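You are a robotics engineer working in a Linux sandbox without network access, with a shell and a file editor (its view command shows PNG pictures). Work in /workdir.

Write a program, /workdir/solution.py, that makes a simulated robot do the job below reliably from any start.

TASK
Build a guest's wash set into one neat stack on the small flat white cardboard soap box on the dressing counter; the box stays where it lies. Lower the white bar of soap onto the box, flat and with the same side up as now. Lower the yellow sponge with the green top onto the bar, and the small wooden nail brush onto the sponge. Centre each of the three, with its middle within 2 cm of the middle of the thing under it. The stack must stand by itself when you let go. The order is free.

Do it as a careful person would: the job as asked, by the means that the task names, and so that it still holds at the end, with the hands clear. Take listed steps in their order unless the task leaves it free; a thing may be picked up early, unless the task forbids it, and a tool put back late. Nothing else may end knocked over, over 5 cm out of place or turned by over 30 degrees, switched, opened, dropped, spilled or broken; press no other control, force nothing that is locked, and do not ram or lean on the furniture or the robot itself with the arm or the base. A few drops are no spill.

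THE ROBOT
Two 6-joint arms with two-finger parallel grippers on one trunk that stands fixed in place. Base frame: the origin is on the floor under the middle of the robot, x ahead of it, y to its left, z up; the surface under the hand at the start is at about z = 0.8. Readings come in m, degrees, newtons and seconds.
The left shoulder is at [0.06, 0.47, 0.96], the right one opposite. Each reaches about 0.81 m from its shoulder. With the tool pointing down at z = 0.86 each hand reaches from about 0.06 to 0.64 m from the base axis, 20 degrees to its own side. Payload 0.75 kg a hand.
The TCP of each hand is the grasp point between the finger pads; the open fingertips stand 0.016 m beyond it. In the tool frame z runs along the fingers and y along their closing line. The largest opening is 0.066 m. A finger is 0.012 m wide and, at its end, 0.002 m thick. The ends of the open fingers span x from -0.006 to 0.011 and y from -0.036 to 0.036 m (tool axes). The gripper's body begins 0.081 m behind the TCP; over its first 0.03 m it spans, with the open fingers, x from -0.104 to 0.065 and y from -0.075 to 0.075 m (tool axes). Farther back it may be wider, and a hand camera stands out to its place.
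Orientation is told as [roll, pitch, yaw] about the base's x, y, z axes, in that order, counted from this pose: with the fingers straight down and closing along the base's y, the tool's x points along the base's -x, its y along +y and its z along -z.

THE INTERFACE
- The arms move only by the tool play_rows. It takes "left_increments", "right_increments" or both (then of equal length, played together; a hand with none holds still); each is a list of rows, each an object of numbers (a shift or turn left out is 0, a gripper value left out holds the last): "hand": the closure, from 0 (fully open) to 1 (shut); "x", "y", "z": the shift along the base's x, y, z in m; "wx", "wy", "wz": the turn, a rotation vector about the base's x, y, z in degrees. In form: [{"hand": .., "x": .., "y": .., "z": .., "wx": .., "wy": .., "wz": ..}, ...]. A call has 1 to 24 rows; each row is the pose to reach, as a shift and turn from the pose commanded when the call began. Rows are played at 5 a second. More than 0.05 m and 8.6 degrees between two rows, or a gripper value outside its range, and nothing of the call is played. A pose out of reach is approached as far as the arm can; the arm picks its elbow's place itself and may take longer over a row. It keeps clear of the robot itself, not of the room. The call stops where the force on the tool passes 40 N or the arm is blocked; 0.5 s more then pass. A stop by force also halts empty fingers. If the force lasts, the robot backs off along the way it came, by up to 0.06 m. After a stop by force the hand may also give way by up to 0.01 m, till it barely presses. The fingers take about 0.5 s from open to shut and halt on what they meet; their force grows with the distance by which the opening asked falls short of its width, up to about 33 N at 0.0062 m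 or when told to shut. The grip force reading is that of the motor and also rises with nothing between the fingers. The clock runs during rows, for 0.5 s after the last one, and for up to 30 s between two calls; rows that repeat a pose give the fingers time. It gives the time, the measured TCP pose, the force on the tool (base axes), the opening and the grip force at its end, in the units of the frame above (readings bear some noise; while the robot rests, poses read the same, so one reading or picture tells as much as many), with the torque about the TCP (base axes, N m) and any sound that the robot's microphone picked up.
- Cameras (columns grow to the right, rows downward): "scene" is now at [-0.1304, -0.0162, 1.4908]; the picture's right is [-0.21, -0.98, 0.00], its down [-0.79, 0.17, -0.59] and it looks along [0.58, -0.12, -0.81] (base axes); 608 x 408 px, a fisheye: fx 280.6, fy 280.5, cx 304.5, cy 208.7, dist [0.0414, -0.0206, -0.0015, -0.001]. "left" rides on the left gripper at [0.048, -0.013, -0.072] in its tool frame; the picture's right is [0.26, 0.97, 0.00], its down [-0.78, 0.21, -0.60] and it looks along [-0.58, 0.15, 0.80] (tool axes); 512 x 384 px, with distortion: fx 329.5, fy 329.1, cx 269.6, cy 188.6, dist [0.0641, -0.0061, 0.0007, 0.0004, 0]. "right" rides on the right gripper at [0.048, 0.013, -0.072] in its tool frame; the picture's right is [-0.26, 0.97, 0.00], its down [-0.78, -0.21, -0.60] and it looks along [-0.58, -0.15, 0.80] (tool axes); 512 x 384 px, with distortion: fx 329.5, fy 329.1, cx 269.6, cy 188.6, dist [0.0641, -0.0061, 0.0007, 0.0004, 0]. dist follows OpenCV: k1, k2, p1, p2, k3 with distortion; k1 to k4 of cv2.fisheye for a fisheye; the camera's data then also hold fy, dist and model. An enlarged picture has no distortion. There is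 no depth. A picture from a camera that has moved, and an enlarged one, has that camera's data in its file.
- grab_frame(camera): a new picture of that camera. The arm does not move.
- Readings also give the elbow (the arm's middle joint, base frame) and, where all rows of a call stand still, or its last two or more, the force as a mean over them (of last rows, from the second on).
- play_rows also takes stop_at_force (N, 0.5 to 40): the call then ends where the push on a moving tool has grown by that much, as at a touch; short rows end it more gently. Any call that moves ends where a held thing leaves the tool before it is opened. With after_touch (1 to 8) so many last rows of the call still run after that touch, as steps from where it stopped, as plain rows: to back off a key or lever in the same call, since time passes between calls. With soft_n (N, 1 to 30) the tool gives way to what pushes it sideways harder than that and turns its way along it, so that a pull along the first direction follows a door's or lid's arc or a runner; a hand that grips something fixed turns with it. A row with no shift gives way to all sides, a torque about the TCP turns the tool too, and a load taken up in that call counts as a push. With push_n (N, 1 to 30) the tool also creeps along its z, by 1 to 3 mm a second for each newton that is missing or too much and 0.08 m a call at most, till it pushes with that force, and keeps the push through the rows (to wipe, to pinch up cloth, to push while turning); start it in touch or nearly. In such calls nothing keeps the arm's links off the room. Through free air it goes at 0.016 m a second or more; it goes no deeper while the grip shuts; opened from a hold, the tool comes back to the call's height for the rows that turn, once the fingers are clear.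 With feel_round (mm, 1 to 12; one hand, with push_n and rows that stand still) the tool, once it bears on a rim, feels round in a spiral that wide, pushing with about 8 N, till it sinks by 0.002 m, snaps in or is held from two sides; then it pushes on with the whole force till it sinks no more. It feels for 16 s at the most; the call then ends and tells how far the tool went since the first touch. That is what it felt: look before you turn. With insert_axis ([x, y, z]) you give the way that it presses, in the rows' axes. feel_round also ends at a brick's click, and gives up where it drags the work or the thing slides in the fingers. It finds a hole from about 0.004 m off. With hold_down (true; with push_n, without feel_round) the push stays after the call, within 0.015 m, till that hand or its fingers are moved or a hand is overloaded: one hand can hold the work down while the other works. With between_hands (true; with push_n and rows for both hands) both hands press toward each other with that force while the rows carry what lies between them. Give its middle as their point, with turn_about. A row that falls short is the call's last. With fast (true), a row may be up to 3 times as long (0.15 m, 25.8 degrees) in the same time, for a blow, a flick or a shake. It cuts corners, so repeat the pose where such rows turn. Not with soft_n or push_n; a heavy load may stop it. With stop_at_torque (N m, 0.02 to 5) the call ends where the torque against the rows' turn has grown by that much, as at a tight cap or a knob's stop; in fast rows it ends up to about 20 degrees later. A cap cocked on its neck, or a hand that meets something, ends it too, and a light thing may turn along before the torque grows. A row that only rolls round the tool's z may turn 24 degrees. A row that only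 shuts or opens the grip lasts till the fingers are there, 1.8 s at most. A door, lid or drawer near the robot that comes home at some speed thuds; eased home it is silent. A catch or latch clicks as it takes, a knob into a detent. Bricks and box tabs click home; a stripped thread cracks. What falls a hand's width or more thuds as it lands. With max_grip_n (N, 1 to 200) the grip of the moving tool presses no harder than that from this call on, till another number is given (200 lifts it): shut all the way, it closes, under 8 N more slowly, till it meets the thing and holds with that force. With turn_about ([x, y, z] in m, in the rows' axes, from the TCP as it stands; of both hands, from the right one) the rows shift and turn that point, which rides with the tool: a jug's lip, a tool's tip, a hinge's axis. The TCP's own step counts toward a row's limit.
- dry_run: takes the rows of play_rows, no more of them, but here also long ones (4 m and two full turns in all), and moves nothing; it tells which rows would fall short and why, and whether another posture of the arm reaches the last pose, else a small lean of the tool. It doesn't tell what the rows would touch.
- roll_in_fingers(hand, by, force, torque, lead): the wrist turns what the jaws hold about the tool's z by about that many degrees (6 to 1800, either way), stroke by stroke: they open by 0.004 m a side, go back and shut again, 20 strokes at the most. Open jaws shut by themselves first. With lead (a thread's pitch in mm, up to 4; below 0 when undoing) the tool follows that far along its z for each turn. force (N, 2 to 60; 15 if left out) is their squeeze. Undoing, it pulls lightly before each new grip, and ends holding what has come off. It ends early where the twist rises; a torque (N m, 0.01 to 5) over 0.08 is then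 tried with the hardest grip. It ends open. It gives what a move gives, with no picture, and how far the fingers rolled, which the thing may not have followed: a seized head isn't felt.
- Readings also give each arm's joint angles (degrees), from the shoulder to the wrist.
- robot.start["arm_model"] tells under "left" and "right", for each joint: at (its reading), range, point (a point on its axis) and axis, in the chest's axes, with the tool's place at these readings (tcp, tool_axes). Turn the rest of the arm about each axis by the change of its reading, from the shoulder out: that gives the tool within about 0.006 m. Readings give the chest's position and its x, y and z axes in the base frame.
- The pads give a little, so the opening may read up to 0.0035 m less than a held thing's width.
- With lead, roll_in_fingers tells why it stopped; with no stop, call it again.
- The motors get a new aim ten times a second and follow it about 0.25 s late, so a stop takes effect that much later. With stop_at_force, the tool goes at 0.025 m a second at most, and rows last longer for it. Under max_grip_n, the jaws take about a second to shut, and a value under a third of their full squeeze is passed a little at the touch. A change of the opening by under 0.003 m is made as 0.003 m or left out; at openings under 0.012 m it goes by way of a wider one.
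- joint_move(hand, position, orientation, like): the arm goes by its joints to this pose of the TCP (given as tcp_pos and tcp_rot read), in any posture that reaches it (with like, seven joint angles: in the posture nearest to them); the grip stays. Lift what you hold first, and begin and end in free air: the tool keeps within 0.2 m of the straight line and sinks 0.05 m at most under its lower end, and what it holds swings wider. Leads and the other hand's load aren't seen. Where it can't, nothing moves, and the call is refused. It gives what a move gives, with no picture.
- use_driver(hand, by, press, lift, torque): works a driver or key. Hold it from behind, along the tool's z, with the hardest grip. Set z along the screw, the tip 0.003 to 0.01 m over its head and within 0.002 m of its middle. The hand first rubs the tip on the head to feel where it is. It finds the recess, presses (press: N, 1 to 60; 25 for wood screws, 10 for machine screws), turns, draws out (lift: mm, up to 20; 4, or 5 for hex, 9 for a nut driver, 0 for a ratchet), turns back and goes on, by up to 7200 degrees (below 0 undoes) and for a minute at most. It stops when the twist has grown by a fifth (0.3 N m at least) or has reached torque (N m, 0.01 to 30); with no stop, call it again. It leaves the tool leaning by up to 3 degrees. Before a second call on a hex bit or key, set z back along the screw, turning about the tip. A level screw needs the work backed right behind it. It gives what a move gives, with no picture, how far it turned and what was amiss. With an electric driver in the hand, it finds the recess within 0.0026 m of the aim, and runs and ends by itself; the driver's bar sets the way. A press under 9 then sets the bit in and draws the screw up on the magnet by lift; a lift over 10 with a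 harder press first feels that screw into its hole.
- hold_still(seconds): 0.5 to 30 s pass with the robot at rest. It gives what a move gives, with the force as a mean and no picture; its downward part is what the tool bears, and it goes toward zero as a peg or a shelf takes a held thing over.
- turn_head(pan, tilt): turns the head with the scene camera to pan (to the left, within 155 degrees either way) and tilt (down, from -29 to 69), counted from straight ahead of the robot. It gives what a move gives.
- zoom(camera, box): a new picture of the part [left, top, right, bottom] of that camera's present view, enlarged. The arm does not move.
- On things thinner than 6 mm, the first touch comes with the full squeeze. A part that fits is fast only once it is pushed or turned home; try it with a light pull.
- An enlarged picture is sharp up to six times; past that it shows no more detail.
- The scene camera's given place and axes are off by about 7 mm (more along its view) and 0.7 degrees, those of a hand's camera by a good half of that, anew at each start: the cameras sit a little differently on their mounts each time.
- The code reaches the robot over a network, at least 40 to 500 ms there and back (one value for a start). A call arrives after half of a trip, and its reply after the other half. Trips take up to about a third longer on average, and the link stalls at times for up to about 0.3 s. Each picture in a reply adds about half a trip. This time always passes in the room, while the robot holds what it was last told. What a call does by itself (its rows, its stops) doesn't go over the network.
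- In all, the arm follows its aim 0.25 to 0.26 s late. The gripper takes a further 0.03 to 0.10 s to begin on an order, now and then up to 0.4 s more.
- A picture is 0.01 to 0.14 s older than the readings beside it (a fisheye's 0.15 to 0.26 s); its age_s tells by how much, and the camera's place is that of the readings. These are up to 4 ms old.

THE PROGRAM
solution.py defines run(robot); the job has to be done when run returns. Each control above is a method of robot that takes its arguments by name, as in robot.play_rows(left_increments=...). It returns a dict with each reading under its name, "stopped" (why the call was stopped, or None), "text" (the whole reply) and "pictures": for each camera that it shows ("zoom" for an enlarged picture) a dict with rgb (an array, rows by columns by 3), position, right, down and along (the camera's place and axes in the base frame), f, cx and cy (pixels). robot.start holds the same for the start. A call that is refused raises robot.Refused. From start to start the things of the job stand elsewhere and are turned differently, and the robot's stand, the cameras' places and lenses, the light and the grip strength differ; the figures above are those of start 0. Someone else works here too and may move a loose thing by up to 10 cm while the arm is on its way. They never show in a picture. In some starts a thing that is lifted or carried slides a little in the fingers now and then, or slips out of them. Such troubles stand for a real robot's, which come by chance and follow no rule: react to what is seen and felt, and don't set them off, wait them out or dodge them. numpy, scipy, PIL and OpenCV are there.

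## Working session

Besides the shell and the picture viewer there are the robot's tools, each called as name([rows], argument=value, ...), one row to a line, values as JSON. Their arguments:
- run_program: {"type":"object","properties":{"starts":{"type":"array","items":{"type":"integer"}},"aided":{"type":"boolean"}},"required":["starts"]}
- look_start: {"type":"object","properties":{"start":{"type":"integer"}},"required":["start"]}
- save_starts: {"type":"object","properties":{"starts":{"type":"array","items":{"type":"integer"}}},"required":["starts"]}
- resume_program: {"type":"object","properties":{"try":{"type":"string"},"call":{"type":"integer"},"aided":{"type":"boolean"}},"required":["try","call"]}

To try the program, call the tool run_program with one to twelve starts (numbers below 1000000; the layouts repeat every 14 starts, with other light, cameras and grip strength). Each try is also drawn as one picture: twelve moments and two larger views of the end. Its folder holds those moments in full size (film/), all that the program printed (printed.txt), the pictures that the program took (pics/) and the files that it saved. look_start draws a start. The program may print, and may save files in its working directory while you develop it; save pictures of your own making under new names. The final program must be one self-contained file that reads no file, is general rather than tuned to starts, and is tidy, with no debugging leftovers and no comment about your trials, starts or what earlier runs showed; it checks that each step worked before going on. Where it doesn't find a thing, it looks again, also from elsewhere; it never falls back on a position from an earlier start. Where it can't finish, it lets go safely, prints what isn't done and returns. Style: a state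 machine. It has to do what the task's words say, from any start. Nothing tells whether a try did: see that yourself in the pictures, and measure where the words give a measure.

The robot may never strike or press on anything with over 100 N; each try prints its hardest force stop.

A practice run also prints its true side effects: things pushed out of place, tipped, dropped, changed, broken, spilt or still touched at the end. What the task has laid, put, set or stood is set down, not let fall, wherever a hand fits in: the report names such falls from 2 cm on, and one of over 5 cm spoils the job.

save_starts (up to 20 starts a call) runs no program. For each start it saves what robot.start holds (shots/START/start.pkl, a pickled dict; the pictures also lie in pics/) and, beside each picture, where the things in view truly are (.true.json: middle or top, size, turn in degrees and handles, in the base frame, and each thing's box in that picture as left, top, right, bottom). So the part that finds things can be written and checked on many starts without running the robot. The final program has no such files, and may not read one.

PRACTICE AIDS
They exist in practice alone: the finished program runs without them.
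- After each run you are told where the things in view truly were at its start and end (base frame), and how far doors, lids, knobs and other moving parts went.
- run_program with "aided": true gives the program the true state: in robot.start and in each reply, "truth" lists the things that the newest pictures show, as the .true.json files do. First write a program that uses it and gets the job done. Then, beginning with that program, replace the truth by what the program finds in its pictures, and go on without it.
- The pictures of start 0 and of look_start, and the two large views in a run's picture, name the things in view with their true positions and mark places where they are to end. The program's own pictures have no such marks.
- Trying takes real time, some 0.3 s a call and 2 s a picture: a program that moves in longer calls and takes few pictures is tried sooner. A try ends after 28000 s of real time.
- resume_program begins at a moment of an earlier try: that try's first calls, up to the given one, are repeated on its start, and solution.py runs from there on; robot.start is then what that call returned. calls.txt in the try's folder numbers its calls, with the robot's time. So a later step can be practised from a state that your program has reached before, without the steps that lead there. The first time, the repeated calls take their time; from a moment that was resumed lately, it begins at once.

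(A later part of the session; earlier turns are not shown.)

```bash
cd /workdir && cat src/p3_survey.py src/p4_plan.py
```

```text
# ------------------------------------------------------------------------------------ survey

CELL = 0.0025
GRID_X = np.arange(0.2, 0.7, CELL)
GRID_Y = np.arange(-0.4, 0.5, CELL)
LIKELY = 0.65
CERTAIN = 0.85


def from_above(view, image, z):
    """An image of a view, laid out on the level plane at z: rows along x, columns along y."""
    plane = np.stack(np.broadcast_arrays(GRID_X[:, None], GRID_Y[None, :], z), axis=-1)
    return view.sample(image, view.project(plane))


def regions(view, things):
    """The pixels in which each thing should show, given those in front of it."""
    order = sorted(things, key=lambda name: (round(things[name].z, 2), -things[name].x))
    labels = np.full((view.height, view.width), -1)
    for index, name in enumerate(order):
        spot = things[name]
        vertices = np.vstack([spot.shape.vertices, *(vertices for _, vertices in spot.shape.parts)])
        labels[view.silhouette(vertices, spot.frame) > 0] = index
    return {name: (labels == index) & (view.hidden == 0) for index, name in enumerate(order)}


def colour_match(view, spot, region):
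    """How well a region has a thing's colours, from 0 to 1; lettering speaks against the soap."""
    matches = np.full(region.shape, np.nan)
    for colour, vertices in view.layers(spot.shape, spot.frame):
        matches = np.where(view.silhouette(vertices, spot.frame), view.maps[colour], matches)
    matches = matches[region & np.isfinite(matches)]
    return float(matches.mean() - (inked(view, region) if spot.shape is SOAP else 0.0)) if matches.size else 0.0


def inked(view, region):
    core = cv2.erode(region.astype(np.uint8), np.ones((int(np.sqrt(region.sum()) / 3) + 1,) * 2)) > 0
    return float(view.maps["print"][core].mean()) if core.any() else 0.0


def carried(group, origin, target):
    """A group of things after the rigid move that takes the spot origin to target."""
    rotation = turn(UP * (target.yaw - origin.yaw))
    return {name: Spot(spot.shape, *(rotation @ (spot.point - origin.point) + target.point),
                       wrap(spot.yaw + target.yaw - origin.yaw)) for name, spot in group.items()}


def candidates(view, group, count=3, turns=None):
    """The likeliest places of a pile of things, by matching its outline all over the counter."""
    base = next(iter(group.values()))
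    level = (base.z + max(spot.top for spot in group.values())) / 2
    ray = base.point - view.position
    maps = [from_above(view, view.maps[spot.shape.colour] * (1 - view.hidden), level) for spot in group.values()]
    turns = turns or range(0, 180 if len(group) == 1 else 360, 15)
    scores = []
    for angle in turns:
        labels = np.zeros((97, 97), np.uint8)
        for index, spot in enumerate(carried(group, base, base.moved(-base.x, -base.y, angle)).values(), 1):
            points = placed(spot.shape.vertices, spot.frame)
            flat = (points + np.outer(level - points[:, 2], ray / ray[2]))[:, 1::-1] / CELL + 48
            cv2.fillConvexPoly(labels, np.int32(cv2.convexHull(flat.astype(np.float32)) * 8), index, shift=3)
        score = 0
        for index, colours in enumerate(maps, 1):
            inside = np.float32(labels == index)
            ring = cv2.dilate(inside, np.ones((7, 7))) * (labels == 0)
            score = score + cv2.filter2D(colours, -1, inside - 2 * ring, borderType=cv2.BORDER_CONSTANT)
        scores.append(score / np.count_nonzero(labels))
    best, turned = np.max(scores, axis=0), np.argmax(scores, axis=0)
    for _ in range(count):
        row, column = np.unravel_index(np.argmax(best), best.shape)
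        if best[row, column] < 0.25:
            return
        yield carried(group, base, base.moved(
            GRID_X[row] - base.x, GRID_Y[column] - base.y, turns[turned[row, column]]))
        cv2.circle(best, (int(column), int(row)), 16, 0, -1)


def nudged(things, changes):
    """Things shifted and turned by three numbers each; under the sponge the soap goes with the box."""
    changes = dict(zip(things, np.reshape(changes, (-1, 3))))
    if {"box", "soap", "sponge"} <= things.keys() and things["sponge"].z > things["soap"].z:
        changes["soap"] = changes["box"]
    return {name: spot.moved(*changes[name]) for name, spot in things.items()}


def refine(view, group):
    """Fit a pile of things to a view, first as one body, then each by itself.

    White on white, the soap is told from the box only to some millimetres; less is left as it was.
    """
    def fitted(spots_of, sigmas):
        values, _, support = fit(
            view, shapes_of(group), lambda trial: {name: spot.frame for name, spot in spots_of(trial).items()},
            np.zeros(len(sigmas)), np.diag(np.power(sigmas, -2.0)), (8, 5, 3, 3))
        return spots_of(values), support

    base = next(iter(group.values()))
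    rigid, rigid_support = fitted(lambda values: carried(group, base, base.moved(*values)), [0.01, 0.01, 10])
    free, support = fitted(lambda values: nudged(rigid, values), [0.004, 0.004, 3] * len(group))
    if list(group) == ["box", "soap"]:
        if carried(free, free["box"], rigid["box"])["soap"].distance(rigid["soap"]) < 0.007:
            return rigid, rigid_support
    return free, support


def likeness(view, group, support):
    """How sure it is, from 0 to 1, that a fitted pile is what the picture shows."""
    shown, top = regions(view, group), list(group)[-1]
    matches = [colour_match(view, spot, shown[name]) for name, spot in group.items()]
    match = np.average(matches, weights=[shown[name].sum() + 1 for name in group])
    blank = 1 - ramp(inked(view, shown[top]), 0.1, 0.4) if top == "box" else 0.0
    return (min(match, matches[-1]) + confirmed(support) - blank) / 2


def guesses_for(view, group):
    """Places for a pile as a whole; the best is also tried with its upper layers found each by itself."""
    guesses = list(candidates(view, group))
    for guess in guesses[:1]:
        upper = [name for name in ("sponge", "brush") if name in guess and len(guess) > 1]
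        alone = {name: found[name] for name in upper for found in candidates(view, {name: guess[name]}, 1)}
        guesses += [{**guess, **alone}] if alone else []
    return guesses


def locate(view, group):
    """Find a pile of things (bottom first), the top one in any posture; None where nothing fits."""
    group = next(candidates(view, group, 1), group)
    top, expected = list(group.items())[-1]
    best, best_likeness = None, LIKELY
    for shape in sorted(POSTURES[top], key=lambda shape: shape is not expected.shape):
        for guess in guesses_for(view, {**group, top: replace(expected, shape=shape)}):
            found, support = refine(view, guess)
            sureness = likeness(view, found, support) - (0.0 if shape is expected.shape else 0.05)
            if sureness > best_likeness:
                best, best_likeness = found, sureness
        if best_likeness > CERTAIN:
            break
    return best


def without_things(view, things):
    """The view with the known things counted as hidden."""
    view = copy(view)
    view.hidden = view.hidden | np.any(list(regions(view, things).values()), axis=0)
    return view


def without_colours(view, names):
    """The view with all that has the colour of the named things counted as hidden."""
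    view = copy(view)
    for name in names:
        patches = np.uint8(view.maps[POSTURES[name][0].colour] > 0.5)
        view.hidden = view.hidden | cv2.morphologyEx(patches, cv2.MORPH_OPEN, np.ones((5, 5)))
    return view


def with_loose(view, things):
    """Known things, together with those of the rest that rest on the counter beside them."""
    things = dict(things)
    for name in LAYERS:
        loose = None if name in things else locate(without_things(view, things), {name: Spot(POSTURES[name][0])})
        if loose and not any(spot.covers(loose[name].footprint(0.008))
                             for spot in things.values() if not spot.is_stacked):
            things.update(loose)
    return things


def glimpse(view, name, near):
    """Roughly where a thing is, by the patch of its colour nearest to a spot; None if there is none."""
    patches = [guess[name] for guess in candidates(view, {name: Spot(POSTURES[name][0])})]
    return min((patch for patch in patches if patch.distance(near) < 0.25), key=near.distance, default=None)


def interpret(view, pile):
    """Where the four things are: the stack is the expected pile, a lower part of it, or its top alone on the box."""
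    stacks = [list(pile)[:height] for height in range(len(pile), 0, -1)]
    if len(pile) > 2:
        stacks.append(["box", list(pile)[-1]])
    best, best_area = {}, 0.0
    for names in stacks:
        floors = COUNTER_Z + np.cumsum([0, *(pile[name].shape.size[2] for name in names)])
        stack = locate(without_colours(view, {"sponge", "brush"} - set(names)),
                       {name: replace(pile[name], z=floor) for name, floor in zip(names, floors)})
        if stack is None or not all(stack[lower].covers(stack[upper].point) for lower, upper in zip(names, names[1:])):
            continue
        things = with_loose(view, stack)
        area = sum(region.sum() * (2 * colour_match(view, things[name], region) - 1)
                   for name, region in regions(view, things).items())
        if (len(things), area) > (len(best), 1.01 * best_area):
            best, best_area = things, area
    return best


def clutter_and_edge(view, things):
    """For each cell of the grid, the distance to other belongings and to the counter's front edge.

    Belongings are patches of some size with sharp edges or a strong colour; shadows and stains are not.
    """
    red, blue, light = view.tones
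    edge = GRID_X[front_edge(from_above(view, light, COUNTER_Z), things)]
    inland = np.broadcast_to(GRID_X[:, None] - edge, (len(GRID_X), len(GRID_Y)))
    covered = np.any(list(regions(view, things).values()), axis=0)
    covered = cv2.dilate(from_above(view, np.float32(covered), COUNTER_Z), np.ones((11, 11))) > 0
    smooth = cv2.morphologyEx(light, cv2.MORPH_GRADIENT, np.ones((3, 3))) < 0.14
    bare = from_above(view, np.float32(smooth & (np.hypot(red, blue) < 0.2) & (light > -1)), COUNTER_Z) > 0.5
    _, patches = cv2.connectedComponents(np.uint8(~bare & ~covered & (inland > 0.02)))
    clutter = (patches > 0) & (np.bincount(patches.ravel())[patches] * CELL ** 2 > 0.0004)
    return cv2.distanceTransform(np.uint8(~clutter), cv2.DIST_L2, 5) * CELL, inland


def front_edge(light, things):
    """The grid row of the counter's front edge: the farthest long line before the nearest thing."""
    steps = np.abs(gaussian_filter1d(light, 1, axis=0, order=1))
    lines = np.median(maximum_filter1d(steps, 5, axis=0)[:, np.abs(GRID_Y) < 0.25], axis=1)
    lines[GRID_X > min(spot.x for spot in things.values())] = 0
    return int(np.flatnonzero(lines >= min(0.02, lines.max()))[-1])


# ---------------------------------------------------------------------------------- planning

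SHOULDERS = {"left": np.array([0.06, 0.47, 0.96]), "right": np.array([0.06, -0.47, 0.96])}
ARM_LENGTH = 0.606
WRIST_LENGTH = 0.2
FINGERTIP = 0.016
FULL_OPENING = 0.066
CLUTTER_TOP = COUNTER_Z + 0.07
HOVER = 0.085
MOVE_COST = 3.0
OVERTURN = 112


@dataclass(frozen=True)
class Grip:
    """A way of handling a thing: where the hand goes in its frame, and what the fingers do there.

    A grip without force only shoves.
    """
    heading: float
    lean: float
    offset: tuple
    tips: float
    opening: float
    cost: float
    force: float = 0.0
    widths: tuple = (0.0, 0.0)
    flip: float = field(default=0.0, compare=False)

    @property
    def frame(self):
        height = self.tips + FINGERTIP * np.cos(np.radians(self.lean))
        return attitude(self.heading + self.flip, self.lean), turn(UP * self.flip) @ [*self.offset, height]


LEAN_COSTS = {0: 0.5, 10: 0.15, 20: 0.0, 28: 0.1, 35: 0.3}
OVERTURNING_GRIPS = [Grip(0, 42, (0.012, 0), 0.009, FULL_OPENING, 0.0, 200, (0.049, 0.059))]


def grips_for(name, shape):
    """The sponge is as wide as the fingers open, so it is taken gently by a corner, and only lying flat."""
    if name == "sponge":
        return [Grip(45 * sign, lean, (0.0375, 0.0225 * sign), 0.014, FULL_OPENING, cost, 4, (0.028, 0.05))
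                for sign in (1, -1) for lean, cost in ((13, 0.0), (18, 1.0))]
    tips, opening, widths = {SOAP: (0.009, FULL_OPENING, (0.049, 0.059)),
                             BRUSH: (0.013, 0.048, (0.03, 0.04))}.get(shape, (0.007, 0.054, (0.028, 0.04)))
    return [Grip(0, lean, (0, 0), tips, opening, cost, 200, widths) for lean, cost in LEAN_COSTS.items()]


def shoves_for(spot, direction):
    """The fingers behind a thing; a standing sponge is best toppled from its green side, near its top."""
    size, ahead = spot.shape.size, turn(UP * direction)[:, 0]
    offset = -ahead * (np.abs(ahead) @ size / 2 + 0.028)
    greenward = sum(ahead @ vertices.mean(axis=0) for colour, vertices in spot.shape.parts if colour == "green")
    drawback = 10 * abs(ahead[0]) + 250 * max(greenward, 0) if spot.is_standing else 0.0
    return [Grip(direction + back, lean, tuple(offset[:2]), max(0.012, size[2] - 0.022), 0.024, cost + drawback)
            for back in (0, 180) for lean, cost in LEAN_COSTS.items()]


def finger(sign, opening, length):
    """Vertices of the outer part of a finger, in the tool's frame."""
    return np.array([[x, sign * (opening / 2 + y), FINGERTIP - back] for back in (0.0, length)
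                     for x in (-0.0014 - 0.33 * back, 0.0085 + 0.22 * back)
                     for y in (0.078 * back, 0.002 + 0.38 * back)])


def hand_points(opening):
    """Points on the outside of the fingers and the gripper's body, in the tool's frame."""
    fingers = [finger(sign, opening, length)[[5, 7]] for sign in (1, -1) for length in np.arange(0, 0.08, 0.014)]
    body = [*product((-0.035, 0.035), np.linspace(-0.075, 0.075, 7), [-0.075]),
            *product([0.067], (-0.025, 0.0, 0.025), [-0.068]),
            *product((-0.07, -0.104), (-0.04, 0.0, 0.04), (-0.1, -0.14))]
    return np.vstack([*fingers, body])


def posture(side, axes, point):
    """The shoulder's distance to the wrist, the wrist's heading from it, and its bend and twist."""
    offset = point - WRIST_LENGTH * axes[..., 2] - SHOULDERS[side]
    stretch = np.linalg.norm(offset, axis=-1)
    heading = np.arctan2(offset[..., 1], offset[..., 0])
    pitch = np.arcsin(offset[..., 2] / stretch) - np.arccos(np.minimum(stretch / ARM_LENGTH, 1))
    forearm = np.stack([np.cos(heading) * np.cos(pitch), np.sin(heading) * np.cos(pitch), np.sin(pitch)], axis=-1)
    x, y, z = np.einsum("...i,...ij->j...", forearm, axes)
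    return stretch, np.degrees(heading), np.degrees(np.arccos(z)), np.degrees(np.arctan2(y, -x))


def strain(side, axes, point):
    """The cost of a pose for an arm: how near it comes to the limits of its reach and of its wrist."""
    stretch, _, bend, twist = posture(side, axes, point)
    limits = [ramp(stretch, 0.585, 0.615), ramp(stretch, 0.33, 0.25), ramp(np.abs(twist), 150, 185),
              ramp(bend, 112, 135), ramp(bend, 20, -10)]
    return ramp(stretch, 0.555, 0.585) ** 2 + 60 * np.sum(np.square(limits), axis=0)


def look_up(grid, points):
    rows = np.clip(np.rint((points[..., 0] - GRID_X[0]) / CELL).astype(int), 0, len(GRID_X) - 1)
    columns = np.clip(np.rint((points[..., 1] - GRID_Y[0]) / CELL).astype(int), 0, len(GRID_Y) - 1)
    return grid[rows, columns]


@dataclass(frozen=True)
class Obstacle:
    """Something upright: each grid cell's distance to its footprint, and its top."""
    distance: np.ndarray
    top: float

    def clearance(self, points):
        return np.hypot(look_up(self.distance, points), np.maximum(points[..., 2] - self.top, 0)).min(axis=-1)


def everywhere(top):
    return Obstacle(np.zeros((len(GRID_X), len(GRID_Y))), top)


def obstacles_of(things, without=None):
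    obstacles = []
    for spot in (spot for name, spot in things.items() if name != without):
        cells = np.stack(np.broadcast_arrays(GRID_X[:, None] - spot.x, GRID_Y[None, :] - spot.y), axis=-1)
        outside = np.abs(cells @ turn(UP * spot.yaw)[:2, :2]) - np.array(spot.shape.size[:2]) / 2
        obstacles.append(Obstacle(np.linalg.norm(np.maximum(outside, 0), axis=-1), spot.top))
    return obstacles


def next_spot(pile, shape):
    """Where the next thing belongs on a pile: over the top one's middle, in line with it.

    The sponge rocks on the soap's domed top, so the brush goes over the soap's ridge to balance it.
    """
    name, spot = list(pile.items())[-1]
    if name == "sponge":
        across = pile["soap"].frame[0][:, 1]
        spot = spot.moved(*across[:2] * np.clip((pile["soap"].point - spot.point) @ across, -0.008, 0.008))
    return replace(spot, shape=shape, z=spot.top)


def pile_below(pile, name):
    """The pile as it is, or will be, when it is the named thing's turn."""
    below = {}
    for layer in LAYERS[:LAYERS.index(name)]:
        below[layer] = pile.get(layer) or next_spot(below, POSTURES[layer][0])
    return below


def overturned(spot):
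    """A spot's thing on its end, tilted so far that it will fall onto its other face."""
    spot = Spot(spot.shape, spot.x, spot.y, 0.0, spot.yaw, *(turn(UP * spot.yaw)[:2, 1] * -OVERTURN))
    return replace(spot, z=COUNTER_Z - placed(spot.shape.vertices, spot.frame)[:, 2].min())


@dataclass(frozen=True)
class Move:
    """One arm brings a thing from one spot to another."""
    name: str
    side: str
    grip: Grip
    source: Spot
    target: Spot
    cost: float


def cheapest(moves):
    return min(moves, key=lambda move: move.cost)


class Planner:
    """Rates ways of moving the things by the strain on the arms and the room around the hands."""

    def __init__(self, clutter, inland):
        self.clutter, self.inland = Obstacle(clutter, CLUTTER_TOP), inland
        self.low_clutter = Obstacle(clutter, COUNTER_Z + 0.02)
        self.failures = Counter()

    def shun(self, move):
        """Make a failed move dearer, and a little also all others with that arm and heading."""
        self.failures.update([(move.side, move.grip), (move.side, move.name, move.grip.heading)])

    def hold_costs(self, name, grips, spots, obstacles):
        """The cost of each grip with each arm (rows) at each of the spots (columns)."""
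        rotations = np.array([spot.frame[0] for spot in spots])
        points, costs = np.array([spot.point for spot in spots]), []
        for grip in grips:
            axes, tcp = rotations @ grip.frame[0], rotations @ grip.frame[1] + points
            hand = hand_points(grip.opening) @ axes.transpose(0, 2, 1) + tcp[:, None]
            room = np.min([obstacle.clearance(hand) for obstacle in obstacles], axis=0)
            crowding = 2 * ramp(room, 0.03, 0.01) ** 2 + 20 * ramp(room, 0.01, 0.0) ** 2
            crowding += 2 * ramp(self.clutter.clearance(hand), 0.015, 0.0)
            crowding += 10 * ramp(self.low_clutter.clearance(hand), 0.008, 0.0)
            for side in SHOULDERS:
                failures = 0.3 * self.failures[side, grip] ** 2 + 0.1 * self.failures[side, name, grip.heading] ** 2
                costs.append(crowding + strain(side, axes, tcp + UP * HOVER) + grip.cost + failures)
        return np.array(costs)

    def best_holds(self, name, grips, spots, obstacles):
        """As hold_costs for the better way round of each spot, and the turn that makes it so."""
        both = [self.hold_costs(name, grips, [spot.moved(0, 0, flip) for spot in spots], obstacles)
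                for flip in (0, 180)]
        return np.min(both, axis=0), 180 * np.argmin(both, axis=0)

    def take_cost(self, name, things):
        spot = things[name]
        return self.best_holds(name, grips_for(name, spot.shape), [spot], obstacles_of(things, name))[0].min()

    def free_spots(self, shape, obstacles):
        """Spots on the bare counter where a thing could be set down, each with its cost."""
        free = np.min([self.inland, self.clutter.distance, *(other.distance for other in obstacles)], axis=0)
        spots = [Spot(shape, GRID_X[row], GRID_Y[column], COUNTER_Z, yaw)
                 for row, column in product(range(32, 140, 6), range(60, 300, 6)) if free[row, column] > 0.03
                 for yaw in range(0, 180, 15)]
        room = look_up(free, np.array([spot.footprint() for spot in spots])).min(axis=1)
        costs = 2 * ramp(room, 0.045, 0.015) ** 2 + 10 * ramp(room, 0.018, 0.008)
        return [spot for spot, space in zip(spots, room) if space > 0.008], costs[room > 0.008]

    def best_carry(self, name, things, grips, ends, end_costs, end_turns):
        """The cheapest way of taking a thing to one of the ends, given what each hold costs there."""
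        take, turns = self.best_holds(name, grips, [things[name]], obstacles_of(things, name))
        hold, end = np.unravel_index(np.argmin(take + end_costs), end_costs.shape)
        grip, side = list(product(grips, SHOULDERS))[hold]
        target = ends[end].moved(0, 0, end_turns[hold, end] - turns[hold, 0])
        return Move(name, side, replace(grip, flip=turns[hold, 0]), things[name], target,
                    take[hold, 0] + end_costs[hold, end])

    def ways(self, name, things, pile):
        """The first moves of the cheapest ways onto the pile: directly, by way of free spots, after a shove."""
        shape, pile = things[name].shape, pile_below(pile, name)
        grips, later = grips_for(name, shape), obstacles_of({**things, **pile}, name)
        around = later + obstacles_of(things, name)
        skews = np.arange(-90, 90, 10)
        goals = [next_spot(pile, shape).moved(0, 0, skew) for skew in skews]
        put, put_turns = self.best_holds(name, grips, goals, later)
        put = put + np.sqrt(np.abs(skews)) * 1.5
        spots, spot_costs = self.free_spots(shape, around)
        rest, rest_turns = self.best_holds(name, grips, spots, around)
        onward = spot_costs + MOVE_COST + (rest + put.min(axis=1, keepdims=True)).min(axis=0)
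        second_rest = (rest + onward).min(axis=1, keepdims=True)
        onward = np.minimum(onward, spot_costs + MOVE_COST + (rest + second_rest).min(axis=0))
        moves = [self.best_carry(name, things, grips, goals, put, put_turns),
                 self.best_carry(name, things, grips, spots, rest + onward, rest_turns)]
        if not things[name].is_stacked:
            shove, relayed = self.shove(name, things), moves[1].cost - self.take_cost(name, things)
            moves.append(replace(shove, cost=shove.cost + relayed + 2 * MOVE_COST))
        return moves

    def aside(self, name, things, pile):
        """The best move that brings a thing to a free spot."""
        return cheapest(self.ways(name, things, pile)[1:])

    def shove(self, name, things):
        """The best push of a thing to where it can be taken; the hand ends one step farther on than it."""
        source, others, moves = things[name], obstacles_of(things, name), []
        fixed = np.min([self.inland - 0.015, self.clutter.distance, obstacles_of({"box": things["box"]})[0].distance],
                       axis=0)
        loose = np.min([other.distance for other in others], axis=0)
        lengths, least = np.arange(0, 0.15, 0.02), 5 if source.is_standing else 3
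        for direction in range(0, 360, 90):
            track = [source.moved(*turn(UP * (source.yaw + direction))[:2, 0] * length) for length in lengths]
            bodies = np.array([spot.footprint(0.005) for spot in track])
            jams = np.sum(10 * (look_up(fixed, bodies) <= 0) + (look_up(loose, bodies) <= 0), axis=1)
            jams = np.maximum.accumulate(jams - jams[0])
            ends = [replace(spot, shape=POSTURES[name][0], z=COUNTER_Z) for spot in track]
            takes = self.best_holds(name, grips_for(name, ends[0].shape), ends, others)[0].min(axis=0)
            grips = shoves_for(source, direction)
            costs = np.maximum.accumulate(self.hold_costs(name, grips, track, others), axis=1)
            costs = costs[:, least:] + (2 * jams + takes + 10 * lengths)[least - 1:-1]
            hold, end = np.unravel_index(np.argmin(costs), costs.shape)
            grip, side = list(product(grips, SHOULDERS))[hold]
            moves.append(Move(name, side, grip, source, track[least + end], costs[hold, end]))
        return cheapest(moves)

    def overturning(self, name, things, pile):
        """The move that turns a thing over on a free spot, or that first brings it to where there is room."""
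        others = obstacles_of(things, name)
        spots, spot_costs = self.free_spots(things[name].shape, others)
        ends = [overturned(spot.moved(0, 0, flip)) for flip in (0, 180) for spot in spots]
        costs = self.hold_costs(name, OVERTURNING_GRIPS, ends, others) + 3 * np.tile(spot_costs, 2)
        move = self.best_carry(name, things, OVERTURNING_GRIPS, ends, costs, 0 * costs)
        return move if move.cost < 3 * MOVE_COST else self.aside(name, things, pile)

    def burden(self, things, pile):
        """How hard the loose things will be to take, each at its turn."""
        return sum(self.take_cost(name, {**things, **pile_below(pile, name)}) for name in things if name not in pile)

    def next_move(self, things, pile):
        """The next layer's move, unless a later one lies in its way or too near the growing stack."""
        relief = {name: self.burden(things, pile) - self.take_cost(name, things)
                  - self.burden({other: spot for other, spot in things.items() if other != name}, pile)
                  for name in LAYERS[len(pile) + 1:]}
        if relief and max(relief.values()) > MOVE_COST:
            return self.aside(max(relief, key=relief.get), things, pile)
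        return cheapest(self.ways(LAYERS[len(pile)], things, pile))
```

```bash
cd /workdir && cat src/p5_arm.py; cat debug.py; cat exp13.py
```

```text
# -------------------------------------------------------------------------------------- arms

class Trouble(Exception):
    """A step did not go as it should."""


class Rig:
    """The robot with its latest readings and the pose that each arm was last told."""

    def __init__(self, robot):
        self.robot, self.readings = robot, dict(robot.start)
        self.commands = {side: self.pose(side) for side in SHOULDERS}

    def pose(self, side):
        return attitude(*self.readings[f"{side}_tcp_rot"][::-1]), np.array(self.readings[f"{side}_tcp_pos"])

    def call(self, control, **arguments):
        try:
            reply = getattr(self.robot, control)(**arguments)
        except self.robot.Refused as refusal:
            raise Trouble(f"{control} was refused: {refusal}") from refusal
        self.readings.update(reply)
        if reply.get("stopped"):
            self.commands = {side: self.pose(side) for side in SHOULDERS}
            raise Trouble(f"a move was stopped: {reply['stopped']}")
        for side in SHOULDERS:
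            if f"{side} hand out of reach" in reply["text"]:
                self.commands[side] = self.pose(side)
                raise Trouble(f"the {side} hand fell short")
        return reply

    def picture(self, control, **arguments):
        return next(iter(self.call(control, **arguments)["pictures"].values()))


class Arm:
    """One arm's moves and its hand camera."""

    def __init__(self, rig, side):
        self.rig, self.side = rig, side
        self.first_posture = list(rig.readings[f"{side}_joint angles"])
        self.camera_offset = np.zeros(3)
        self.counter = None
        self.tilt, self.tilt_spread = np.zeros(2), 3.5

    @property
    def pose(self):
        return self.rig.pose(self.side)

    @property
    def command(self):
        return self.rig.commands[self.side]

    @property
    def opening(self):
        return self.rig.readings[f"{self.side}_gripper_width"]

    @property
    def usual_error(self):
        """What is known beforehand of the error of the hand's pose: its tilt as last measured."""
        return np.array([0, 0, 0, *self.tilt, 0])

    def play(self, poses, opening=None, **options):
        for first in range(0, len(poses), 18):
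            batch, (axes, point) = poses[first:first + 18], self.command
            rows = [dict(zip(("x", "y", "z", "wx", "wy", "wz"),
                             map(float, [*(pose[1] - point), *turn_vector(pose[0] @ axes.T)]))) for pose in batch]
            if opening is not None:
                rows[0]["hand"] = closure(opening)
            self.rig.call("play_rows", **{f"{self.side}_increments": rows}, **options)
            self.rig.commands[self.side] = batch[-1]

    def set_opening(self, opening, force=200):
        self.play([self.command] * 4, opening, max_grip_n=force)

    def let_go(self, opening):
        """Open little by little, so that nothing springs out of the fingers."""
        steps = np.arange(opening, self.opening, -0.004)[::-1]
        self.rig.call("play_rows", **{f"{self.side}_increments": [
            {"hand": closure(step)} for step in [*steps, opening, opening]]})

    def glide(self, goal, pace=0.012):
        """A short straight move of the command, at so many m a row."""
        self.play(straight(self.command, goal, pace) + [goal])

    def creep(self, goal, climb, stuck=False):
        """A small exact move: the shoulder alone climbs, and the wrist alone points the hand at the goal.

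        The elbow rests and the shoulder keeps one direction, so their friction does not bend the path.
        A shoulder that has just reversed may be stuck, and is then not counted on to follow.
        """
        shoulder = SHOULDERS[self.side]
        radius = (self.pose[1] - shoulder) * [1, 1, 0]
        rotation = turn(np.degrees(np.cross(radius, UP) * climb / (radius @ radius)))
        tilt = rotation, shoulder - rotation @ shoulder
        axes, point = self.pose if stuck else compose(tilt, self.pose)
        along = axes[:, 2]
        aim = along[:2] + np.clip((goal[1] - point)[:2], -0.008, 0.008) / WRIST_LENGTH
        swivel = np.degrees(np.cross(along, np.append(aim, -np.sqrt(max(1 - aim @ aim, 0.05)))))
        swivel += along * np.clip((turn_vector(goal[0] @ axes.T) - swivel)[2] / along[2], -4, 4)
        axes, point = compose(tilt, self.command)
        wrist, axes = point - WRIST_LENGTH * axes[:, 2], turn(swivel) @ axes
        self.glide((axes, wrist + WRIST_LENGTH * axes[:, 2]), 0.006)

    def rise(self, height):
        """Straight up from where the hand is."""
        start = self.pose
        for _ in range(14):
            risen = self.pose[1][2] - start[1][2]
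            if risen > height:
                break
            self.creep(start, 0.008 if risen < 0.012 else 0.012, stuck=risen < 0.002)

    def line_up(self, goal, height):
        """Come down to a height over a goal."""
        for _ in range(6):
            self.creep(goal, min(0.0, goal[1][2] + height - self.pose[1][2]))
            miss = self.pose[1] - goal[1]
            if np.hypot(*miss[:2]) < 0.0015 and miss[2] < height + 0.004:
                break

    def sink(self, goal, floor):
        """Come down over a goal in small steps; true if the hand is held up before it gets to the floor.

        Until the shoulder has begun to move, its friction may hold the hand for many steps.
        """
        heights = [self.pose[1][2]]
        while heights[-1] > floor:
            stalled = len(heights) > 1 and heights[-2] - heights[-1] < 0.0007
            self.creep(self.pose if stalled else goal, -0.002, stuck=stalled)
            heights.append(self.pose[1][2])
            patience = 4 if heights[0] - heights[-1] > 0.003 else 13
            if len(heights) > patience and heights[-1 - patience] - heights[-1] < 0.002:
                self.creep(self.pose, 0.005, stuck=True)
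                return True
        return False

    def steer(self, point):
        """Go straight to a point in small steps, each making up for how the hand trails its command."""
        for waypoint in np.linspace(self.pose[1], point, int(np.linalg.norm(point - self.pose[1]) / 0.007) + 2)[1:]:
            miss = waypoint - self.pose[1]
            if np.linalg.norm(miss) > 0.035:
                raise Trouble(f"the {self.side} hand is held up")
            self.glide((self.command[0], self.command[1] + np.clip(miss, -0.012, 0.012)))

    def travel(self, goal, obstacles, load=None):
        """A long move that passes over the obstacles with the hand and with the points of its load."""
        points = hand_points(self.opening) if load is None else np.vstack([hand_points(self.opening), load])
        poses = self.swing(self.command, goal)
        floors = []
        for pose in poses:
            body = placed(points, pose)
            floors.append(pose[1][2] + max(np.max(
                obstacle.top + 0.06 - body[:, 2], initial=-1.0, where=look_up(obstacle.distance, body) < 0.04)
                for obstacle in obstacles))
        floors = np.minimum(np.maximum.accumulate(floors), np.maximum.accumulate(floors[::-1])[::-1])
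        floors = maximum_filter1d(floors, 3)
        rows = [self.command]
        for pose in [raised(pose, max(0.0, floor - pose[1][2])) for pose, floor in zip(poses, floors)]:
            rows += straight(rows[-1], pose, 0.025)
        self.play(rows[1:] + rows[-1:])

    def swing(self, start, goal):
        """Poses between two, the wrist going straight and turning the way that its stop allows."""
        ends = []
        for axes, point in (start, goal):
            heading, angles = posture(self.side, axes, point)[1], angles_of(axes)
            angles[0] = heading + wrap(angles[0] - heading)
            ends.append(np.array([*(point - WRIST_LENGTH * axes[:, 2])[:2], point[2], *angles]))
        change = ends[1] - ends[0]
        length = np.linalg.norm(change[:3]) + 0.1 * np.radians(abs(change[3]))
        poses = []
        for state in np.linspace(*ends, int(max(length / 0.022, np.linalg.norm(change[3:]) / 7.5)) + 2):
            axes = attitude(*state[3:])
            poses.append((axes, state[:3] + WRIST_LENGTH * axes[:, 2] * [1, 1, 0]))
        return poses

    def parking_pose(self, most_twist):
        """At the side, out of the head camera's sight, with the wrist's twist much as it is."""
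        heading = posture(self.side, *self.command)[1]
        twist = np.clip(wrap(angles_of(self.command[0])[0] - heading), -most_twist, most_twist)
        point = np.array([0.30, 0.9 * SHOULDERS[self.side][1], 1.04])
        return attitude(posture(self.side, attitude(0), point)[1] + twist), point

    def park(self, obstacles):
        self.travel(self.parking_pose(150), obstacles)

    def anchor(self):
        """Park by the joints, in the first posture, so that later shifts count from a known pose."""
        axes, point = self.parking_pose(120)
        self.rig.call("joint_move", hand=self.side, position=point.tolist(),
                      orientation=angles_of(axes)[::-1].tolist(), like=self.first_posture)
        self.rig.commands[self.side] = axes, point

    def calibrate(self):
        """Find where the hand camera sits on its mount from the open fingers in its picture."""
        view = View(self.rig.picture("grab_frame", camera=self.side))
        axes, point = self.pose
        fingers = {sign: Shape((), "dark", finger(sign, self.opening, 0.035)) for sign in (1, -1)}
        offset, _, support = fit(view, fingers, lambda shift: dict.fromkeys(fingers, (axes, point + axes @ shift)),
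                                 np.zeros(3), np.eye(3) / 0.004 ** 2, (30, 20, 12, 6, 3, 3))
        found = min(share.confirmed for share in support.values()) > 0.45
        if found:
            self.camera_offset = offset
        return found

    def look(self):
        picture = self.rig.picture("grab_frame", camera=self.side)
        view = View(picture, -self.pose[0] @ self.camera_offset, self.counter)
        for sign in (1, -1):
            view.hidden |= cv2.dilate(view.silhouette(finger(sign, self.opening, 0.068), self.pose), np.ones((7, 7)))
        if self.counter is None:
            self.counter = view.counter
        return view


def closure(opening):
    return float(np.clip(1 - opening / FULL_OPENING, 0, 1))


def straight(start, goal, pace):
    """Evenly spaced poses after start, up to goal."""
    shift, twist = goal[1] - start[1], turn_vector(goal[0] @ start[0].T)
    count = int(max(np.linalg.norm(shift) / pace, np.linalg.norm(twist) / 8)) + 1
    return [(turn(twist * share) @ start[0], start[1] + shift * share) for share in np.arange(1, count + 1) / count]


def peeking(pose, point):
    """A pose, swivelled about the wrist if need be so that a point is well within the camera's picture."""
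    axes, wrist = pose[0], pose[1] - WRIST_LENGTH * pose[0][:, 2]
    x, _, z = (point - wrist) @ axes
    axes = axes @ turn([0, max(0.0, np.degrees(np.arctan2(x, z)) + 9), 0])
    return axes, wrist + WRIST_LENGTH * axes[:, 2]


def motion(values, centre):
    """The frame that turns about a centre by values[3:6] degrees and shifts by values[:3]."""
    rotation = turn(values[3:6])
    return rotation, centre + values[:3] - rotation @ centre


def corrected(view, pose, error):
    """A hand camera's view from where it truly is, given the error of the hand's pose."""
    return view.shifted(motion(error, pose[1]))


def reseated(arm, shape, held):
    """A held thing's frame in the tool's, shifted by as much as the hand camera shows it to have slid."""
    def seat(values):
        return compose(motion(values, np.zeros(3)), held)

    values, _, support = fit(arm.look(), {"held": shape}, lambda trial: {"held": compose(arm.pose, seat(trial))},
                             np.zeros(6), np.diag(np.power([0.008, 0.001, 0.008, 2, 6, 2], -2.0)),
                             (40, 24, 14, 8, 5, 3))
    return (held[0], seat(values)[1]) if confirmed(support) > 0.5 else held


class Sighting:
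    """Follows a pile in the hand camera, and so learns how far the hand is from where it reads.

    The top of the pile is the reference. All other things have some play, and help to tell the tilt.
    """

    def __init__(self, arm, pile, things):
        self.arm, self.names, self.things = arm, list(pile), {**things, **pile}
        self.error = arm.usual_error
        self.covariance = np.diag(np.square([0.02, 0.02, 0.008, arm.tilt_spread, arm.tilt_spread, 5]))
        self.drift = np.array([0.002, 0.002, 0.002, 0.7, 0.7, 0.7])
        self.view = None

    def true(self, pose):
        return turn(self.error[3:]) @ pose[0], pose[1] + self.error[:3]

    def reading(self, pose):
        return turn(self.error[3:]).T @ pose[0], pose[1] - self.error[:3]

    def find(self):
        view, top = self.arm.look(), self.names[-1]
        results = []
        for guess in candidates(view, {top: self.things[top]}, turns=(-15, 0, 15)):
            offset = self.things[top].point - guess[top].point
            if np.linalg.norm(offset) < 0.05:
                error, covariance, pile, support = self._fit(view, [*offset, *self.error[3:]], (24, 24, 14, 8))
                if abs(error[2]) < 0.018 and np.hypot(*error[3:5]) < 10:
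                    results.append((likeness(corrected(view, self.arm.pose, error), pile, support), error, covariance))
        sureness, *state = max(results, key=lambda result: result[0], default=(0.0,))
        if sureness < LIKELY:
            raise Trouble(f"the {top} is not where it was")
        self.error, self.covariance = state

    def follow(self):
        self.covariance = self.covariance + np.diag(self.drift ** 2)
        view = self.arm.look()
        error, covariance, _, support = self._fit(view, self.error, (14, 8))
        if confirmed(support) < 0.5:
            raise Trouble(f"the {self.names[-1]} has moved")
        self.error, self.covariance, self.view = error, covariance, corrected(view, self.arm.pose, error)

    def fix_tilt(self):
        """Keep the tilt from here on: close up, rounded outlines would only lead it astray."""
        self.arm.tilt, self.arm.tilt_spread = self.error[3:5], 1.8
        self.drift[3:5] = 0.0
        self.covariance = np.linalg.inv(np.linalg.inv(self.covariance) + np.diag([0, 0, 0, 400, 400, 0]))

    def _fit(self, view, start, spans):
        centre = self.arm.pose[1]
        play = np.ravel([[1e-5, 1e-5, 0.01] if name == self.names[-1] else [0.004, 0.004, 3] for name in self.things])

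        def frames_of(values):
            back = inverse(motion(values, centre))
            return {name: compose(back, spot.frame) for name, spot in nudged(self.things, values[6:]).items()}

        information = block_diag(np.linalg.inv(self.covariance), np.diag(play ** -2.0))
        mean = np.append(self.error, 0 * play)
        shapes = shapes_of(self.things)
        values = fit(view, shapes, frames_of, mean, information, spans, np.append(start, 0 * play))[0]
        if self.names == ["box", "soap"]:
            frame = frames_of(values)["soap"]
            offset = lettering(view, frame)
            if offset is not None:
                values[:3] -= frame[0] @ offset
        values, posterior, support = fit(view, shapes, frames_of, mean, information, (5, 3, 3), values)
        spots = nudged(self.things, values[6:])
        return (values[:6], np.linalg.inv(posterior)[:6, :6],
                {name: spots[name] for name in self.names}, {name: support[name] for name in self.names})


# DEBUG
import pickle, sys, traceback
np.set_printoptions(suppress=True, linewidth=200, precision=1)
_N = {'soap box': 'box', 'bar of soap': 'soap', 'sponge': 'sponge', 'nail brush': 'brush'}
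_T, _LOG, _F, _C = {}, [], [], []
_print = print
def print(*a): _F.append(' '.join(map(str, a)))
def _truth(rep):
    t = rep.get('truth') or []
    if isinstance(t, dict): t = t.get('things', sum([v.get('things', []) if isinstance(v, dict) else v for v in t.values() if not isinstance(v, float)], []))
    for o in t:
        if o['name'] in _N:
            if 'corners' in o:
                c = np.array(o['corners']); _C[:] = [c]
                d = min([a - b for i, a in enumerate(c) for b in c[:i]], key=lambda d: abs(np.linalg.norm(d) - 0.09))
                yaw = np.degrees(np.arctan2(d[1], d[0])); tilt = f"+{(o['top_z'] - o['centre'][2]) * 1e3 - 16:.0f}"
            else: yaw, tilt = o['yaw'], o.get('tilt')
            _T[_N[o['name']]] = (np.array(o['centre']), yaw, tilt)
def _tt(): return ' '.join(f"{n}({c[0]*1e3:.0f},{c[1]*1e3:.0f},{c[2]*1e3:.0f},y{y:.0f},t{t})" for n, (c, y, t) in _T.items())
_call = Rig.call
def call(self, control, **kw):
    self.n = getattr(self, 'n', 0) + 1
    try: return _call(self, control, **kw)
    finally:
        _truth(self.readings)
        _LOG.append(('call', self.n, control, kw, {k: v for k, v in self.readings.items() if k not in ('pictures', 'truth', 'arm_model')}, dict(self.commands), dict(_T)))
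Rig.call = call
_look = Arm.look
def look(self):
    v = _look(self); self.seen = v
    return v
Arm.look = look
def _snap(arm):
    v = arm.seen; pic = dict(v.picture); pic['rgb'] = cv2.imencode('.png', pic['rgb'])[1]
    return dict(n=arm.rig.n, pic=pic, side=arm.side, pose=arm.pose, opening=arm.opening, offset=arm.camera_offset, counter=arm.counter, truth=dict(_T))
def _sp(g): return {n: (s.x, s.y, s.z, s.yaw, s.tilt_x, s.tilt_y, POSTURES[n].index(s.shape)) for n, s in g.items()}
_fit0 = Sighting._fit
def _fit1(self, *a):
    r = _fit0(self, *a); self.sure.append(round(float(confirmed(r[3])), 2)); self.last = r; return r
Sighting._fit = _fit1
def _sight(name):
    f = getattr(Sighting, name)
    def g(self):
        before = (self.error.copy(), self.covariance.copy(), self.drift.copy(), name); self.sure = []
        try: return f(self)
        finally:
            _LOG.append(('sight', _snap(self.arm), _sp(self.last[2] if self.sure else {n: self.things[n] for n in self.names}), _sp(self.things), before, self.error.copy(), self.sure))
            print('   #%d' % self.arm.rig.n, self.names[-1], self.sure, 't', self.error[:3] * 1e3, 'w', self.error[3:], 'z', round(self.arm.pose[1][2] * 1e3))
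    setattr(Sighting, name, g)
_sight('find'); _sight('follow')
_cal = Arm.calibrate
def _cal1(self):
    r = _cal(self); print('   cal', self.side, r, self.camera_offset * 1e3); return r
Arm.calibrate = _cal1
def _inhand(job, tag, look=True):
    arm, n = job.arm, job.move.name
    if look: arm.look(); _LOG.append(('pic', _snap(arm), n, job.held, tag))
    if n in _T: print('   hand', tag, '#%d' % arm.rig.n, ((_T[n][0] - arm.pose[1]) @ arm.pose[0] - job.r0) * 1e3, 'yaw', round(wrap(_T[n][1] - angles_of(arm.pose[0])[0] - job.y0, 180)), 'tilt', _T[n][2], 'w', arm.opening)
_interpret = interpret
def interpret(view, pile, *a):
    r = _interpret(view, pile, *a); pic = dict(view.picture); pic['rgb'] = cv2.imencode('.png', pic['rgb'])[1]
    _LOG.append(('survey', pic, _sp(pile), _sp(r), dict(_T)))
    print('   seen', ' '.join(f"{n}({s.x*1e3:.0f},{s.y*1e3:.0f},{s.z*1e3:.0f},y{s.yaw:.0f},p{POSTURES[n].index(s.shape)})" for n, s in r.items()), '| true', _tt())
    return r
def _rel():
    out = []
    for lo, up in zip(LAYERS, LAYERS[1:]):
        if lo in _T and up in _T and _T[up][0][2] > _T[lo][0][2] + 0.015:
            d = (_T[up][0] - _T[lo][0]) @ turn(UP * _T['soap'][1]) * 1e3
            out.append(f"{up}({d[0]:.0f},{d[1]:.0f},{d[2]:.0f},y{wrap(_T[up][1] - _T[lo][1], 180):.0f},t{_T[up][2]})")
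    return ' '.join(out)
def _wrap(name):
    f = getattr(Job, name)
    def g(self):
        print(' ' + name.upper(), '#%d' % getattr(self.rig, 'n', 0), 't', self.rig.readings['clock'])
        if name == 'grasp' and self.move.name in _T:
            c = _T[self.move.name]; self.r0 = (c[0] - self.arm.pose[1]) @ self.arm.pose[0]; self.y0 = c[1] - angles_of(self.arm.pose[0])[0]
        if name == 'release':
            g_ = self.release_pose(); print('   at', (self.arm.pose[1] - g_[1]) * 1e3, angles_of(self.arm.pose[0]) - angles_of(g_[0])); _inhand(self, 'down', False); print('   before', _rel())
        r = f(self)
        if name in ('grasp', 'carry'): _inhand(self, name, PICS)
        if name == 'survey': print('   stack', _rel())
        if name == 'shove': self.arm.look(); print('   shoved', _tt())
        return r
    setattr(Job, name, g)
PICS = False
_begin = Job.begin
def _begin1(self, m):
    print(' MOVE', m.name + ('' if m.grip.force else '-SHOVE') + '-FLIP' * bool(m.target.is_overturned) + '-p%d' % POSTURES[m.name].index(m.source.shape) * (m.source.shape is not POSTURES[m.name][0]), m.side, m.grip.heading, m.grip.lean, f'c{m.cost:.0f}', *[f"({s.x*1e3:.0f},{s.y*1e3:.0f},{s.z*1e3:.0f},y{s.yaw:.0f})" for s in (m.source, m.target)])
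    return _begin(self, m)
Job.begin = _begin1
_glimpse = Job.glimpse_rest
def _gl(self):
    r = _glimpse(self); print(' GLIMPSE', r, dict(self.doubts), {n: (round(s.x * 1e3), round(s.y * 1e3), round(s.yaw)) for n, s in self.things.items()}); return r
Job.glimpse_rest = _gl
INJECT = 0
_rng, _drops = [], []
_carry = Job.carry
def _carry1(self):
    if not _rng: _rng.append(np.random.default_rng(int(abs(self.rig.robot.start['left_tcp_pos'][0]) * 1e4 + abs(self.rig.robot.start['right_tcp_pos'][1]) * 1e7) + INJECT))
    if INJECT and self.move.name not in _drops and self.move.target.is_stacked and _rng[0].random() < 0.75:
        _drops.append(self.move.name); arm = self.arm
        def play(poses, opening=None, **o):
            del arm.play
            d = np.array([np.linalg.norm((compose(p, self.held)[1] - self.move.target.point)[:2]) for p in poses])
            k = int(np.argmin(np.abs(d - _rng[0].uniform(0.025, 0.09)))); arm.play(poses[:k + 1] + [poses[k]])
            arm.set_opening(FULL_OPENING); arm.look(); print(f'!! dropped {self.move.name} at {d[k] * 1e3:.0f}', _tt()); raise Trouble('injected')
        arm.play = play
    return _carry(self)
Job.carry = _carry1
for _s in State:
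    if hasattr(Job, _s.name.lower()): _wrap(_s.name.lower())
RESUME = False
_init = Job.__init__
def _init1(self, robot):
    _init(self, robot)
    if RESUME:
        self.head_view(*HEAD_VIEWS[0]); self.failed_states.append(State.CARRY); self.move = True
        for lo, n in zip((None,) + LAYERS, LAYERS):
            c, y, _ = _T[n]
            if lo and (c[2] < _T[lo][0][2] + 0.025 or np.linalg.norm((c - _T[lo][0])[:2]) > 0.03): break
            self.pile[n] = Spot(POSTURES[n][0], c[0], c[1], self.pile[lo].top if lo else COUNTER_Z, y)
Job.__init__ = _init1
_run = run
def run(robot):
    _truth(robot.start)
    try: _run(robot)
    except Exception: _F.append(traceback.format_exc()); _print(traceback.format_exc()[-200:])
    open('log.txt', 'w').write('\n'.join(_F) + '\n'); pickle.dump(_LOG, open('log.pkl', 'wb'))
    _print('; '.join(l[:46] for l in _F if not l.startswith((' ', 'Traceback')) and 'injected' not in l), _rel())
_overlap = overlap
def overlap(a, b):
    r = _overlap(a, b); print('   overlap', round(float(r), 2)); return r
_reseated = reseated
def reseated(arm, shape, held):
    r = _reseated(arm, shape, held); print('   reseat', r is not held, arm.pose[0] @ (r[1] - held[1]) * 1e3)
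    _LOG.append(('pic', _snap(arm), next(n for n in POSTURES if shape in POSTURES[n]), r, 'reseat')); return r

_V = {'force': 14, 'k': 0}
_grips0 = grips_for
def grips_for(name, shape):
    g = _grips0(name, shape)
    return [replace(x, force=_V['force'], widths=(0.004, 0.05)) for x in g] if name == 'sponge' else g
EMPTY = 0.003
MOST_TROUBLES = 40; MOST_MOVES = 60
_plan0 = Job.plan
def _plan1(self):
    things = self.things
    if self.planner and things['soap'].is_stacked:
        self.planner.failures.clear(); self.failed_states[:] = [State.GRASP] * 3
        _V['k'] += 1
        if _V['k'] > CYCLES: return State.DONE
        if things['sponge'].is_stacked:
            self.pile = {n: things[n] for n in LAYERS[:3]}
            return self.begin(self.planner.aside('sponge', things, self.pile))
        _V['n'] = _V.get('n', int(things['box'].x * 1e4)) + 1; _V['force'] = FORCES[_V['n'] % len(FORCES)]
    return _plan0(self)
Job.plan = _plan1
_rel0 = Job.release
def _rel1(self):
    m = self.move
    if m.name != 'sponge': return _rel0(self)
    H = turn(UP * angles_of(self.arm.pose[0])[0]); c0, s0, w = _T['sponge'][0].copy(), _T['soap'][0].copy(), self.arm.opening; t0 = _T['sponge'][2]
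    r = _rel0(self); self.arm.look()
    f = lambda d: '(%.0f,%.0f,%.0f)' % tuple(d @ H * 1e3)
    print(f" @ F{m.grip.force} {m.grip.heading} w{w*1e3:.0f} t{t0} rel {f(_T['sponge'][0] - c0)}", f"STACK before {f(c0 - s0)} after {f(_T['sponge'][0] - _T['soap'][0])} t{_T['sponge'][2]} soap {f(_T['soap'][0] - s0)}" if m.target.is_stacked else '')
    return r
Job.release = _rel1
PICS = True
```

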